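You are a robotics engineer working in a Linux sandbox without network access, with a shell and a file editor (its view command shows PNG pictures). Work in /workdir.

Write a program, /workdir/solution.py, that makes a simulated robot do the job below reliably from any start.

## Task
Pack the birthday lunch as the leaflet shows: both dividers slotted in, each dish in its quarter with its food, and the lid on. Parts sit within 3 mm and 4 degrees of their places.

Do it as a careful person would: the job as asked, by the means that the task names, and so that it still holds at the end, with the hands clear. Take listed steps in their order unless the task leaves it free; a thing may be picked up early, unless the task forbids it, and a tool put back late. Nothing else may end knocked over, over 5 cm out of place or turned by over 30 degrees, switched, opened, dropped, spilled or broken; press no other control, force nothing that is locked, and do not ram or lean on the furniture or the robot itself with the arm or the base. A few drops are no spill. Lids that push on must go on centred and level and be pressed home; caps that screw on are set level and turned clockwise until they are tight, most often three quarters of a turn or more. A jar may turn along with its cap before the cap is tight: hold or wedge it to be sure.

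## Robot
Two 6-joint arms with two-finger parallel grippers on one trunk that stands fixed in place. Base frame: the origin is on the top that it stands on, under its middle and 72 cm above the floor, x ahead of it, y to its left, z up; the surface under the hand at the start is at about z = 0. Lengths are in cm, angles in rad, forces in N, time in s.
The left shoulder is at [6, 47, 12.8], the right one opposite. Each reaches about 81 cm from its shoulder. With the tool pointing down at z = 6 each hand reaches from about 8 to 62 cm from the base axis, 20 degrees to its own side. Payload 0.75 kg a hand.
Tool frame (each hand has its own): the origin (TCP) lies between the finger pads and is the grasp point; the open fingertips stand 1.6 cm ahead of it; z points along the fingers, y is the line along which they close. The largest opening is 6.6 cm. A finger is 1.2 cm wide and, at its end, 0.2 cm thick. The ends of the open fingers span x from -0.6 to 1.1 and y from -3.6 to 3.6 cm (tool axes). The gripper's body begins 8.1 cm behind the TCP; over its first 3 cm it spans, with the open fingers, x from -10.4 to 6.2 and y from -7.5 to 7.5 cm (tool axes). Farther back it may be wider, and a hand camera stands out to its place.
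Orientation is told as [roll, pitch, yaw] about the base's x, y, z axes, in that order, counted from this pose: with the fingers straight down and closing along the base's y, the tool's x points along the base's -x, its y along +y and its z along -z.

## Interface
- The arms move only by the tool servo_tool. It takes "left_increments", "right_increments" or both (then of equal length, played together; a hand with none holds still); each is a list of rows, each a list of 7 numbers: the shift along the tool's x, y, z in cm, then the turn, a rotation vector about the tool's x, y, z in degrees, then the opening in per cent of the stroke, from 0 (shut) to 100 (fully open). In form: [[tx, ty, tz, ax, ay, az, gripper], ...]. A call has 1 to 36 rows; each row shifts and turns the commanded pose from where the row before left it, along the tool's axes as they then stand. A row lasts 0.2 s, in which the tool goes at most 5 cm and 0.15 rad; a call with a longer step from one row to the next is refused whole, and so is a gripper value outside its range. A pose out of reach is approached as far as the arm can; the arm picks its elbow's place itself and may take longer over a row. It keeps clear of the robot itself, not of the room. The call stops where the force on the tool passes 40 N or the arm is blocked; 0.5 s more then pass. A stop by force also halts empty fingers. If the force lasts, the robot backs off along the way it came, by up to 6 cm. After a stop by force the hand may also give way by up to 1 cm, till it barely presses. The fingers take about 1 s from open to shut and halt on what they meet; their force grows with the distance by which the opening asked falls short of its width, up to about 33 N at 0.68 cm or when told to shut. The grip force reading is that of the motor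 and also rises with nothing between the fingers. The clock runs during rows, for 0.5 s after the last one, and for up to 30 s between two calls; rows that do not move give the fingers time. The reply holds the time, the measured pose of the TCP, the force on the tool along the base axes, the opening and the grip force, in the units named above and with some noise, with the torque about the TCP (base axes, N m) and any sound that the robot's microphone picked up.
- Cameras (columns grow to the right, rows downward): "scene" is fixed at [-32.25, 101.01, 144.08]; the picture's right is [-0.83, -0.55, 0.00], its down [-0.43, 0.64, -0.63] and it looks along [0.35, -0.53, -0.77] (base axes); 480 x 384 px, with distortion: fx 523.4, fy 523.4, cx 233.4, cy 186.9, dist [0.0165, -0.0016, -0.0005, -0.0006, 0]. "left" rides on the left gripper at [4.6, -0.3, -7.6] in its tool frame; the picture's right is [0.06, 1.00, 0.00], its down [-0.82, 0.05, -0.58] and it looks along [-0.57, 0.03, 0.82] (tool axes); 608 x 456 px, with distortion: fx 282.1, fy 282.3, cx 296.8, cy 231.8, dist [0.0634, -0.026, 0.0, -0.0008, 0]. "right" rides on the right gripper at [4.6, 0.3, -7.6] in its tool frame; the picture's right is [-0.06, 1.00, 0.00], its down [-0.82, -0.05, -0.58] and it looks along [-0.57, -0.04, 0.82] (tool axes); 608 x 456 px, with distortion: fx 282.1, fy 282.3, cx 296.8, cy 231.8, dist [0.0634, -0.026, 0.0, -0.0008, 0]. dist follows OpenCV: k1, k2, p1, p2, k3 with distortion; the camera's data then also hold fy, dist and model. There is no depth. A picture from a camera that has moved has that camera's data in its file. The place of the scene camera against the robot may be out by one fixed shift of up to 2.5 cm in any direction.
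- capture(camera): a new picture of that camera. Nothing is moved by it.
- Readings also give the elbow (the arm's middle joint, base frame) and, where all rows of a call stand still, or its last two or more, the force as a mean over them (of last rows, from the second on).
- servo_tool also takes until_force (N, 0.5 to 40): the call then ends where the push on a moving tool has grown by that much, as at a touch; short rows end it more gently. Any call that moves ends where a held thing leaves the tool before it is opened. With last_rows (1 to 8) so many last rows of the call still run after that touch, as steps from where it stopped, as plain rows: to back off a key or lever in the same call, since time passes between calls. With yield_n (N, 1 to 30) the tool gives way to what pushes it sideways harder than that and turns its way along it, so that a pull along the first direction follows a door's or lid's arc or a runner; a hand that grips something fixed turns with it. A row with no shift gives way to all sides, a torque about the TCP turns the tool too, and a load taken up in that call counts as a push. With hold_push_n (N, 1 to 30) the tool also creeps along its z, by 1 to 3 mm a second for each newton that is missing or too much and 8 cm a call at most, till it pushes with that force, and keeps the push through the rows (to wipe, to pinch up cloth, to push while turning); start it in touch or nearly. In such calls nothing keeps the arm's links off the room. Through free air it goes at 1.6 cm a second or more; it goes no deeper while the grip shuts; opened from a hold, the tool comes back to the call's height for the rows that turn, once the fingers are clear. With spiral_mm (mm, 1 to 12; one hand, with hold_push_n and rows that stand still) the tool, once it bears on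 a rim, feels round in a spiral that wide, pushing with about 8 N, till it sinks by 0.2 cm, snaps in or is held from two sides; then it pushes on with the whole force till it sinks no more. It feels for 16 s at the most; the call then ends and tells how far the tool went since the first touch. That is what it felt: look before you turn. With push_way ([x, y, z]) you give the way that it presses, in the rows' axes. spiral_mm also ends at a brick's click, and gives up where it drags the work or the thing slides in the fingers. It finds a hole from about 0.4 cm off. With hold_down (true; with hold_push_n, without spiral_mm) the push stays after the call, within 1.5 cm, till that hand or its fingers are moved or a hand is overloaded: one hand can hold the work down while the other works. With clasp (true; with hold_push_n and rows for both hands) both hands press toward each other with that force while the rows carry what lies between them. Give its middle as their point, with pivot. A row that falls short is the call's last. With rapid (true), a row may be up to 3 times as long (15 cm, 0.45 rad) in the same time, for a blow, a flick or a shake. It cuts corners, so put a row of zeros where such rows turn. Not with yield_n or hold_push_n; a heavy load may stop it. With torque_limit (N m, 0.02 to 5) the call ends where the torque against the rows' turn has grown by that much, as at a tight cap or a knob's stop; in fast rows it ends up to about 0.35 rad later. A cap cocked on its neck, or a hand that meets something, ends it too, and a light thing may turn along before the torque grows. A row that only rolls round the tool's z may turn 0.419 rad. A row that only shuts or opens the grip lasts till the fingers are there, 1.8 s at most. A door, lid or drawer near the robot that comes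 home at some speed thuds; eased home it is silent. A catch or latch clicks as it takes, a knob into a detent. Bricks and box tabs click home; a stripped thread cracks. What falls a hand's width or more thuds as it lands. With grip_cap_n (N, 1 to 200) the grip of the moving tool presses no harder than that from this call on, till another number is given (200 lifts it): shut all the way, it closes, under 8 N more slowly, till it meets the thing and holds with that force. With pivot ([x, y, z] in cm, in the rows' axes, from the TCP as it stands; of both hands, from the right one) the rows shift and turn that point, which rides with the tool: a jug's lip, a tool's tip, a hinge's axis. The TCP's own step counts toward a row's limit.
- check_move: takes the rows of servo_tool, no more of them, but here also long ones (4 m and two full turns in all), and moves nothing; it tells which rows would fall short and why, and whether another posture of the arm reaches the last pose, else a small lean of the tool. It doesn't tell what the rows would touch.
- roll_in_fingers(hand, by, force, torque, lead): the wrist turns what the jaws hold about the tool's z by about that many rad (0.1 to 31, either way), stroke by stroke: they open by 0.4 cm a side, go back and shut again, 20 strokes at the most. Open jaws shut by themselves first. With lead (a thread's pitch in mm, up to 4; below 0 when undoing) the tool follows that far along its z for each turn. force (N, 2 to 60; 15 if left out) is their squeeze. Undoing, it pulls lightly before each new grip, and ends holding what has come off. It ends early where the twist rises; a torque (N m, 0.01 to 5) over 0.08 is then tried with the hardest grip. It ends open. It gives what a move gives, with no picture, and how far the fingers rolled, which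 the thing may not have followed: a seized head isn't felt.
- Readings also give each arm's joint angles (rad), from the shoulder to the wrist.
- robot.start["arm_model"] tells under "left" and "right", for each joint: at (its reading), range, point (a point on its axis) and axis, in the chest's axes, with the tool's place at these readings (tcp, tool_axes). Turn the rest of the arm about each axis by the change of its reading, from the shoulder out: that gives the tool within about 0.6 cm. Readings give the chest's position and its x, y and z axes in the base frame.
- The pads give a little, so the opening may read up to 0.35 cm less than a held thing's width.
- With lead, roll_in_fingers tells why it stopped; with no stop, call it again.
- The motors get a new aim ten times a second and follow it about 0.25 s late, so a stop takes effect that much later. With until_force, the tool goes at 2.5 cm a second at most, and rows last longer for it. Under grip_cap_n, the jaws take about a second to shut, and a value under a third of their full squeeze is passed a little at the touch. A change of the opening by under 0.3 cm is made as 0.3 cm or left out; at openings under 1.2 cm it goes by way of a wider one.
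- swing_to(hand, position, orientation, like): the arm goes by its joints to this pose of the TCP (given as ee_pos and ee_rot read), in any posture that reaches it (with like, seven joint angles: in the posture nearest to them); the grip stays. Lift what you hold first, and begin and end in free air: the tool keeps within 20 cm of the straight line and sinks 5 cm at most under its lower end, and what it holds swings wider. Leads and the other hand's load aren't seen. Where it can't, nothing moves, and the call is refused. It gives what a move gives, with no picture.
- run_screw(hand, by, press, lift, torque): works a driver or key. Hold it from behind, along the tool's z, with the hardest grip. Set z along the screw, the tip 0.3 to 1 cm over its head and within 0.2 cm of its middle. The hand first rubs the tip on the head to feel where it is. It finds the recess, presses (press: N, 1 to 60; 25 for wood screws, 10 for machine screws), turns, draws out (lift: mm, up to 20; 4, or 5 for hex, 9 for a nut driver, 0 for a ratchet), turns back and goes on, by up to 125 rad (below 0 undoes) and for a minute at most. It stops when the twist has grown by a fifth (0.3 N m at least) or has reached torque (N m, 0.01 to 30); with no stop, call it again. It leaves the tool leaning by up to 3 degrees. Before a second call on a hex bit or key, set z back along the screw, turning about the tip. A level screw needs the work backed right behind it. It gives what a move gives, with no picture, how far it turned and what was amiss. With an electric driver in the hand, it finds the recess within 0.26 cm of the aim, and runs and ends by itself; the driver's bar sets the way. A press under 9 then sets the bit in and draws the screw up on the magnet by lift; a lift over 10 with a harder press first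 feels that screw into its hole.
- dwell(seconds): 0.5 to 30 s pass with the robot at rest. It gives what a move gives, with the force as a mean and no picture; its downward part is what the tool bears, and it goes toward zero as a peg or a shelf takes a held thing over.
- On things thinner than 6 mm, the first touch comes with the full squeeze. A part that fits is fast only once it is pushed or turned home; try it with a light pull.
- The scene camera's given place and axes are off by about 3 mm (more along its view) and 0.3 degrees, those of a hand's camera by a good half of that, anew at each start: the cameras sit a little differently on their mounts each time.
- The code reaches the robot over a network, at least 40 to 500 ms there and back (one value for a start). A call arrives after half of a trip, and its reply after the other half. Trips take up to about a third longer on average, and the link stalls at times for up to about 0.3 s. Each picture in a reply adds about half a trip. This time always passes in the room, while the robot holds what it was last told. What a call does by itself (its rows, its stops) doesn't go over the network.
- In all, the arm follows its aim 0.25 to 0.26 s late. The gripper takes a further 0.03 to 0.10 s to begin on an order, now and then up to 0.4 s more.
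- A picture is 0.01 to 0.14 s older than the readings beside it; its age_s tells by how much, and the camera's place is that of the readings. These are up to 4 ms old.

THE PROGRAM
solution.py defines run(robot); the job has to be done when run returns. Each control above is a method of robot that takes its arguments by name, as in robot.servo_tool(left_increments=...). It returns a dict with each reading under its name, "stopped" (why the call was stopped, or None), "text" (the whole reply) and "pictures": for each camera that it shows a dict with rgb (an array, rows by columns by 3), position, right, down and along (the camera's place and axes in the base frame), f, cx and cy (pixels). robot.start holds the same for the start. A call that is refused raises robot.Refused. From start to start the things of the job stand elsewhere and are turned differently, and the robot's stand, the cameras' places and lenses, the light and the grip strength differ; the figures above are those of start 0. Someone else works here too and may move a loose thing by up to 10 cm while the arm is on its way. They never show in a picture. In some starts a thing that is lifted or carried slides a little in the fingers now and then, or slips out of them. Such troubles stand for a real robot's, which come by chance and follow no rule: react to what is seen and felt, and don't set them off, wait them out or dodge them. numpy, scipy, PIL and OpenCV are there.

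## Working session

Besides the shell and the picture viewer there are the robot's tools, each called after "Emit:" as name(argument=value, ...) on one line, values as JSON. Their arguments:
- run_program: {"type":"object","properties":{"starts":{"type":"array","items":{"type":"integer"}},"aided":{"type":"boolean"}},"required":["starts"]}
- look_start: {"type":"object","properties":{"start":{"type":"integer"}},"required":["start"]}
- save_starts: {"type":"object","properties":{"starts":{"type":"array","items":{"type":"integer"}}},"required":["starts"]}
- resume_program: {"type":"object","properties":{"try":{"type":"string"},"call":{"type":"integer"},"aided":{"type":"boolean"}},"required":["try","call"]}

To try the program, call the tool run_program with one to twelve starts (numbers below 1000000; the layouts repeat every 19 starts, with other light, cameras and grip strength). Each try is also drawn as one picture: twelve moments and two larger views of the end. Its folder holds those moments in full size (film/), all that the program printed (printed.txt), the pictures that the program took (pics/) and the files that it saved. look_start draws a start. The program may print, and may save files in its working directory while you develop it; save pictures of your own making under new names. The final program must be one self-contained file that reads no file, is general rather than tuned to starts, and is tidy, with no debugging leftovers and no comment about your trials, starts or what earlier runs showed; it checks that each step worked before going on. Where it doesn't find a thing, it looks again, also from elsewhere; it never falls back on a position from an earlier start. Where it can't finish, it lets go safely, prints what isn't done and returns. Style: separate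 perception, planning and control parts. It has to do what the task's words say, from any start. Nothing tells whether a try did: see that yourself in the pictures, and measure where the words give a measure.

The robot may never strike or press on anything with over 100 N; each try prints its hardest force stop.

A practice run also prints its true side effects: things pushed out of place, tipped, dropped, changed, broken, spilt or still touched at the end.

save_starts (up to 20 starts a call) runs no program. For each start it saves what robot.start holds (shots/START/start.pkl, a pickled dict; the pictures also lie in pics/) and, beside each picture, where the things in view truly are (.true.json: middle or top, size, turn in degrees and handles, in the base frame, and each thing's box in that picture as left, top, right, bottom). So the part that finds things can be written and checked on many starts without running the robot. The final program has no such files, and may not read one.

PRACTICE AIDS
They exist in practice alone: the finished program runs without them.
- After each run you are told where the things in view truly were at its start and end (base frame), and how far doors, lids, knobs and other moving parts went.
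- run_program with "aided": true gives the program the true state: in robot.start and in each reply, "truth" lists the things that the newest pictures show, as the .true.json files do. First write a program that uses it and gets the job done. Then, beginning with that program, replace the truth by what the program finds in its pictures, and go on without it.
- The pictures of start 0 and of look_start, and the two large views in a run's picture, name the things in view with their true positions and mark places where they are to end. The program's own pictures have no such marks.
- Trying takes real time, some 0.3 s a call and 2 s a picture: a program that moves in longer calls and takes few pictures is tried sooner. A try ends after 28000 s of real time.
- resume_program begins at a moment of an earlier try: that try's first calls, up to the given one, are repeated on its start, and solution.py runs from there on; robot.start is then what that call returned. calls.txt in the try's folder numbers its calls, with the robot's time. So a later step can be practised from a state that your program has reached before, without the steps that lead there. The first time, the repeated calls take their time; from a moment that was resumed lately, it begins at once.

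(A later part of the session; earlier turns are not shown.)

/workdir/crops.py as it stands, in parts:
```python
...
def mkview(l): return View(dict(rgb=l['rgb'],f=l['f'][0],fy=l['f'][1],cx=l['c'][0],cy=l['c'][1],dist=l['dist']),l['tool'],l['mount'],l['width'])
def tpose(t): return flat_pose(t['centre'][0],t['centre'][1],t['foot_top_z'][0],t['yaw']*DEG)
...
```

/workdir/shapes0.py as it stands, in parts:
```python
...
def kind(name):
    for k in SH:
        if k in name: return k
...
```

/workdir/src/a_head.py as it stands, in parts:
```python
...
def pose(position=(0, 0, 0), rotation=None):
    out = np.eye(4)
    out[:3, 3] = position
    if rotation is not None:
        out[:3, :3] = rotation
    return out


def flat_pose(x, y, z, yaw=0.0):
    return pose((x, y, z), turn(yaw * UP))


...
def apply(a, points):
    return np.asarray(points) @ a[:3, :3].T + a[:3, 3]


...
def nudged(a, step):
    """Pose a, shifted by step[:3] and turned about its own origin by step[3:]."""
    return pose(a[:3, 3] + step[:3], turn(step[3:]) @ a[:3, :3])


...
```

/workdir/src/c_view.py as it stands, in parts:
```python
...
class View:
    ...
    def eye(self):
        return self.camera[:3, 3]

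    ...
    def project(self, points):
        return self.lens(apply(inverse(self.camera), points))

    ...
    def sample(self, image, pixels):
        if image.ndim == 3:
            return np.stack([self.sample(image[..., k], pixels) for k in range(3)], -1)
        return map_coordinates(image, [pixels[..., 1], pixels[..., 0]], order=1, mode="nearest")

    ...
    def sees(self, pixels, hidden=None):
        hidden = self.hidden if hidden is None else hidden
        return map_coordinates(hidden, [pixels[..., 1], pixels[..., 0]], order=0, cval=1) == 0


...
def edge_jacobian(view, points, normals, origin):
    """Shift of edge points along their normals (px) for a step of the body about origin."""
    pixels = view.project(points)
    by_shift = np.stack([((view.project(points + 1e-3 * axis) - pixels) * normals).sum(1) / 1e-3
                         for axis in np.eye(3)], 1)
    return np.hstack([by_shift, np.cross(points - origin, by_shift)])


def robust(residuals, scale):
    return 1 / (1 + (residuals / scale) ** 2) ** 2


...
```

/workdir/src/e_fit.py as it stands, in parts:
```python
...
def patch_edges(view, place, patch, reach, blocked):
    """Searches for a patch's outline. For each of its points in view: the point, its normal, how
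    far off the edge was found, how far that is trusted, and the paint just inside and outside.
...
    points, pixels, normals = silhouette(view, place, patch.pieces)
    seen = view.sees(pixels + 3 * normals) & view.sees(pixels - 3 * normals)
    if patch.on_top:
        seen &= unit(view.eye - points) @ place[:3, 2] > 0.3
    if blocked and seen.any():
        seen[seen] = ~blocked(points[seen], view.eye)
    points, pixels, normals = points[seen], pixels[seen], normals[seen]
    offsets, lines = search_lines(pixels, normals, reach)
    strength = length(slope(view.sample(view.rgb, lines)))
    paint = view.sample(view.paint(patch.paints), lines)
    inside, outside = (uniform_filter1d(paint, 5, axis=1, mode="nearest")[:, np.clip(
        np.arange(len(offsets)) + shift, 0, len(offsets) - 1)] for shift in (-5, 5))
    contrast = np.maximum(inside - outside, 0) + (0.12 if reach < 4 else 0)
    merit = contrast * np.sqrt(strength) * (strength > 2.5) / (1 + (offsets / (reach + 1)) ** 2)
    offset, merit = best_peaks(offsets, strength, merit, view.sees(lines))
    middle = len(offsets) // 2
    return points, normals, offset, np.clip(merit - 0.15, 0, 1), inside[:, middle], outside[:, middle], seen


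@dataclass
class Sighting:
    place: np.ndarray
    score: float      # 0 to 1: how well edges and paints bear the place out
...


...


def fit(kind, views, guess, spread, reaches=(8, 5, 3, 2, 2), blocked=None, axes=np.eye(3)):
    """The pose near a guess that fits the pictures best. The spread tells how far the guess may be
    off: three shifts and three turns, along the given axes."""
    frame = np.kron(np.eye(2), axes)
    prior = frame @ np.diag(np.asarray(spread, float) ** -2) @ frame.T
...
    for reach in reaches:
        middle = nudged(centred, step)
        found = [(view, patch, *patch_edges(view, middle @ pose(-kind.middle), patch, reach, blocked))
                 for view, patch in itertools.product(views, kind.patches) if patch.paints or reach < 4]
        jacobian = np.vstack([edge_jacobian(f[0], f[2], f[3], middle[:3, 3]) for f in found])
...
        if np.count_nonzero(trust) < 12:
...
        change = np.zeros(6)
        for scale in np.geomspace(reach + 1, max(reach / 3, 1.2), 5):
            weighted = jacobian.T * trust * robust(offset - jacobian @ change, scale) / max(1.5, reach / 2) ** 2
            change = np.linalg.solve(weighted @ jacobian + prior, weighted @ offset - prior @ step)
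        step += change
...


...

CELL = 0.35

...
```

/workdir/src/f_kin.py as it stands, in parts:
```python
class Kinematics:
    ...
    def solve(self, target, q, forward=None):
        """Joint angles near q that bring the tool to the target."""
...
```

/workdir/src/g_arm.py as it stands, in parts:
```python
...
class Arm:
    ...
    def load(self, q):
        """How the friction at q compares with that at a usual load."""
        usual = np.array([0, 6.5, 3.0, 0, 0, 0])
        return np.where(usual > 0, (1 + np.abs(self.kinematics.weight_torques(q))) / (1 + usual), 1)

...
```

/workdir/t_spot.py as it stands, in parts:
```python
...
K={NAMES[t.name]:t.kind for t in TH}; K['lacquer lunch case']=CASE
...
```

```bash
cd /workdir && df -h . | tail -1 && python3 - <<'EOF'
p='/workdir/src/e_fit.py'; s=open(p).read()
a=s.index("@dataclass\nclass Sighting"); b=s.index("CELL = 0.35")
s=s[:a]+'''@dataclass
class Sighting:
    place: np.ndarray
    score: float      # 0 to 1: how well edges and paints bear the place out
    seen: float       # the share of the outline that was in view


def evenly(normals):
    """Weights by which each side of an outline counts about the same, be it long or short."""
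    facing = (normals @ normals.T > 0.87).sum(1)
    return 1 / (facing + 6)


def fit(kind, views, guess, spread, reaches=(8, 5, 3, 2, 2), blocked=None, axes=np.eye(3)):
    """The pose near a guess that fits the pictures best. The spread tells how far the guess may be
    off: three shifts and three turns, along the given axes."""
    frame = np.kron(np.eye(2), axes)
    prior = frame @ np.diag(np.asarray(spread, float) ** -2) @ frame.T
    centred, step = guess @ pose(kind.middle), np.zeros(6)
    for reach in reaches:
        middle = nudged(centred, step)
        found = [(view, patch, *patch_edges(view, middle @ pose(-kind.middle), patch, reach, blocked))
                 for view, patch in itertools.product(views, kind.patches) if patch.paints or reach < 4]
        jacobian = np.vstack([edge_jacobian(f[0], f[2], f[3], middle[:3, 3]) for f in found])
        offset, trust, inside, outside, seen = (np.concatenate([f[k] for f in found]) for k in range(4, 9))
        if np.count_nonzero(trust) < 12:
            return Sighting(guess, 0.0, seen.mean())
        change = np.zeros(6)
        for scale in np.geomspace(reach + 1, max(reach / 3, 1.2), 5):
            weighted = jacobian.T * trust * robust(offset - jacobian @ change, scale) / max(1.5, reach / 2) ** 2
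            change = np.linalg.solve(weighted @ jacobian + prior, weighted @ offset - prior @ step)
        step += change
    weights = np.concatenate([evenly(f[3]) for f in found])
    painted = weights * np.concatenate([np.full(len(f[2]), bool(f[1].paints)) for f in found])
    edges = np.average((trust > 0) * robust(offset - jacobian @ change, 2.0), weights=weights)
    paints = (inside - 0.5 * outside) @ painted / max(painted.sum(), 1e-9)
    return Sighting(nudged(centred, step) @ pose(-kind.middle), edges * np.sqrt(max(paints, 0)), seen.mean())


def facing_by_marks(kind, views, place):
    """Of a pose and the same turned end for end, the one at which the lines on the top show."""
    shades = [view.rgb[..., 1:].mean(2) for view in views]
    ridges = [cv2.GaussianBlur(shade, (0, 0), 0.8) - cv2.GaussianBlur(shade, (0, 0), 2.5) for shade in shades]

    def evidence(option):
        total = 0.0
        for view, ridge in zip(views, ridges):
            nearby = [view.project(apply(option, kind.marks + (x, y, 0)))
                      for x, y in itertools.product((-0.06, 0, 0.06), repeat=2)]
            total += max(np.mean(kind.mark_shade * np.clip(view.sample(ridge, pixels), -8, 8) * view.sees(pixels))
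                         for pixels in nearby)
        return total

    return max((place, place @ flat_pose(0, 0, 0, np.pi)), key=evidence)


'''+s[b:]
s=s.replace('''    far off the edge was found, how far that is trusted, and the paint just inside and outside."""''','''    far off the edge was found, how far that is trusted, and the paint just inside and outside.
    Last, for all its points, whether they are in view."""''')
s=s.replace("inside[:, middle], outside[:, middle]\n","inside[:, middle], outside[:, middle], seen\n")
open(p,'w').write(s)
EOF
sed -i 's/f.extent/f.seen/' t_spot.py && python3 t_spot.py && cat > t_marks.py <<'EOF'
from t_spot import *
for d in sorted(glob.glob('runs/009_*'))+['runs/007_start11','runs/008_start11']:
    tr,L=pickle.load(open(d+'/log.pkl','rb')); out=[]
    for l in L:
        n=l['tag'].rstrip('2')
        if n not in('omelette slice','grilled salmon piece'): continue
        t=tr[l['tag']]; v=mkview(l); k=K[n]
        f=fit(k,[v],tpose(t),(.7,.7,.3,.2 if t['tilt'] else .03,.2 if t['tilt'] else .03,.1),(16,10,6,4,3,2,2))
        P=facing_by_marks(k,[v],f.place); out.append(f"{n[0]}{f.score:.2f}/{t['tilt']}:{'ok' if P is f.place else 'FLIP'}")
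    print(d,*out)
EOF
python3 t_marks.py
```

```text
/dev/vda        252G  2.4G   79G   3% /
per view 0.7377086739207424
long divider 9 spot [0.54 0.56 0.68] fit [0.8  0.83 0.85] err [0.18 0.46 0.73] | bad 93
      [  0.77   0.76   0.79   5.12  26.    18.    27.23 -29.6 ]
      [  0.74   0.77   0.78   4.91  34.    18.    27.25 -29.36]
short divider 10 spot [0.61 0.75 0.78] fit [0.63 0.81 0.84] err [0.2  0.67 0.84] | bad 102
      [  0.88   0.71   0.87   4.27  23.    18.    30.96 -25.39]
      [  0.86   0.7    0.83   4.97  34.    18.    31.64 -24.92]
pink round dish 49 spot [0.2  0.29 0.71] fit [0.26 0.46 0.74] err [0.26 0.94 1.28] | bad 66
      [ 0.45  0.41  0.75 20.61 31.   18.   32.61 -4.81]
      [  0.48   0.38   1.    28.11  31.    18.    32.2  -12.3 ]
white round dish 32 spot [0.53 0.59 0.71] fit [0.76 0.83 0.87] err [0.19 0.45 0.71] | bad 97
      [ 0.55  0.45  1.   40.27 27.    6.   47.38  9.65]
      [ 0.54  0.45  1.   19.19 20.    6.   47.3   3.04]
green oblong dish 42 spot [0.35 0.7  0.83] fit [0.31 0.8  0.84] err [0.44 1.3  1.48] | bad 57
      [ 0.45  0.69  0.77  1.55 33.    7.   41.5  16.56]
      [ 0.51  0.54  1.    1.51 23.    6.   41.67 19.61]
blue oblong dish 40 spot [0.3  0.66 0.89] fit [0.43 0.85 0.89] err [0.31 1.33 1.46] | bad 57
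      [ 0.53  0.57  1.    1.55 31.    6.   43.87 28.79]
      [ 0.52  0.56  1.    1.78 21.    6.   43.92 28.54]
omelette slice 31 spot [0.3  0.58 0.87] fit [0.33 0.7  0.78] err [0.26 0.49 1.28] | bad 84
      [  0.57   0.28   1.    60.57  31.    18.    24.11 -37.9 ]
      [ 0.48  0.32  1.   18.95 34.    8.   33.96 41.63]
grilled salmon piece 17 spot [0.21 0.42 0.57] fit [0.67 0.8  0.86] err [0.24 0.47 0.54] | bad 98
      [  0.53   0.49   1.    64.89  28.    18.    38.47 -28.78]
      [  0.46   0.56   0.98  64.44  31.    18.    38.42 -26.66]
moulded rice 21 spot [0.4  0.48 0.5 ] fit [0.69 0.85 0.88] err [0.18 0.51 0.52] | bad 108
      [ 0.27  0.41  1.    7.38 23.    6.   33.66 27.88]
      [ 0.26  0.41  1.    7.59 34.    6.   33.97 27.86]
simmered pumpkin piece 22 spot [0.23 0.3  0.45] fit [0.44 0.61 0.65] err [0.46 0.79 0.93] | bad 90
      [ 0.63  0.43  1.    6.02 33.    6.   27.26 19.14]
      [ 0.61  0.42  1.    6.43 33.    7.   27.7  19.11]
lacquer lid 10 spot [0.69 0.74 0.76] fit [0.69 0.7  0.71] err [0.35 0.52 0.69] | bad 107
      [  0.61   0.52   0.64   3.06  23.    18.    27.46 -43.89]
      [  0.57   0.54   0.65   2.77  31.    18.    27.73 -43.68]
lacquer lunch case 9 spot [0.22 0.24 0.24] fit [0.57 0.91 0.93] err [0.25 0.94 0.99] | bad 37
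      [ 0.57  0.52  0.65  2.3  27.    6.   28.02 17.3 ]
      [ 0.3   0.96  0.27  4.12 28.    7.   24.97 -2.2 ]
runs/009_start19 g0.88/0:ok o0.86/0:ok o0.83/0:ok
runs/009_start20 g0.90/0:ok o0.87/0:ok o0.89/0:ok
runs/009_start21 g0.74/18:ok o0.99/0:ok o0.95/25:ok
runs/009_start22 g0.51/0:FLIP o0.97/0:ok o0.91/18:ok
runs/009_start23 g0.88/0:ok o0.95/0:ok o0.94/0:ok
runs/009_start26 g0.80/0:ok o0.89/0:ok o0.95/0:ok
runs/009_start27 g0.92/0:ok o0.93/0:ok
runs/009_start28 g0.95/0:ok o0.82/0:ok o0.91/0:ok
runs/009_start29 g0.88/0:ok o0.93/0:ok o0.88/0:FLIP
runs/009_start31 g0.90/0:ok o0.83/0:ok o0.83/0:ok
runs/009_start33 g0.84/0:ok o0.97/0:ok o0.80/0:ok
runs/009_start34 g0.93/0:ok o0.92/0:ok o0.97/0:ok
runs/007_start11 g0.94/0:ok g0.96/0:ok g0.92/0:ok g0.96/0:ok g0.94/0:ok g0.89/0:ok g0.93/0:ok g0.89/0:ok g0.95/0:ok g0.90/0:ok o0.94/0:ok o0.99/0:ok o0.95/0:ok o0.98/0:ok o0.99/0:ok o0.94/0:ok o0.94/0:ok o0.90/0:ok o0.99/0:ok o0.86/0:ok o0.90/0:ok
runs/008_start11
```

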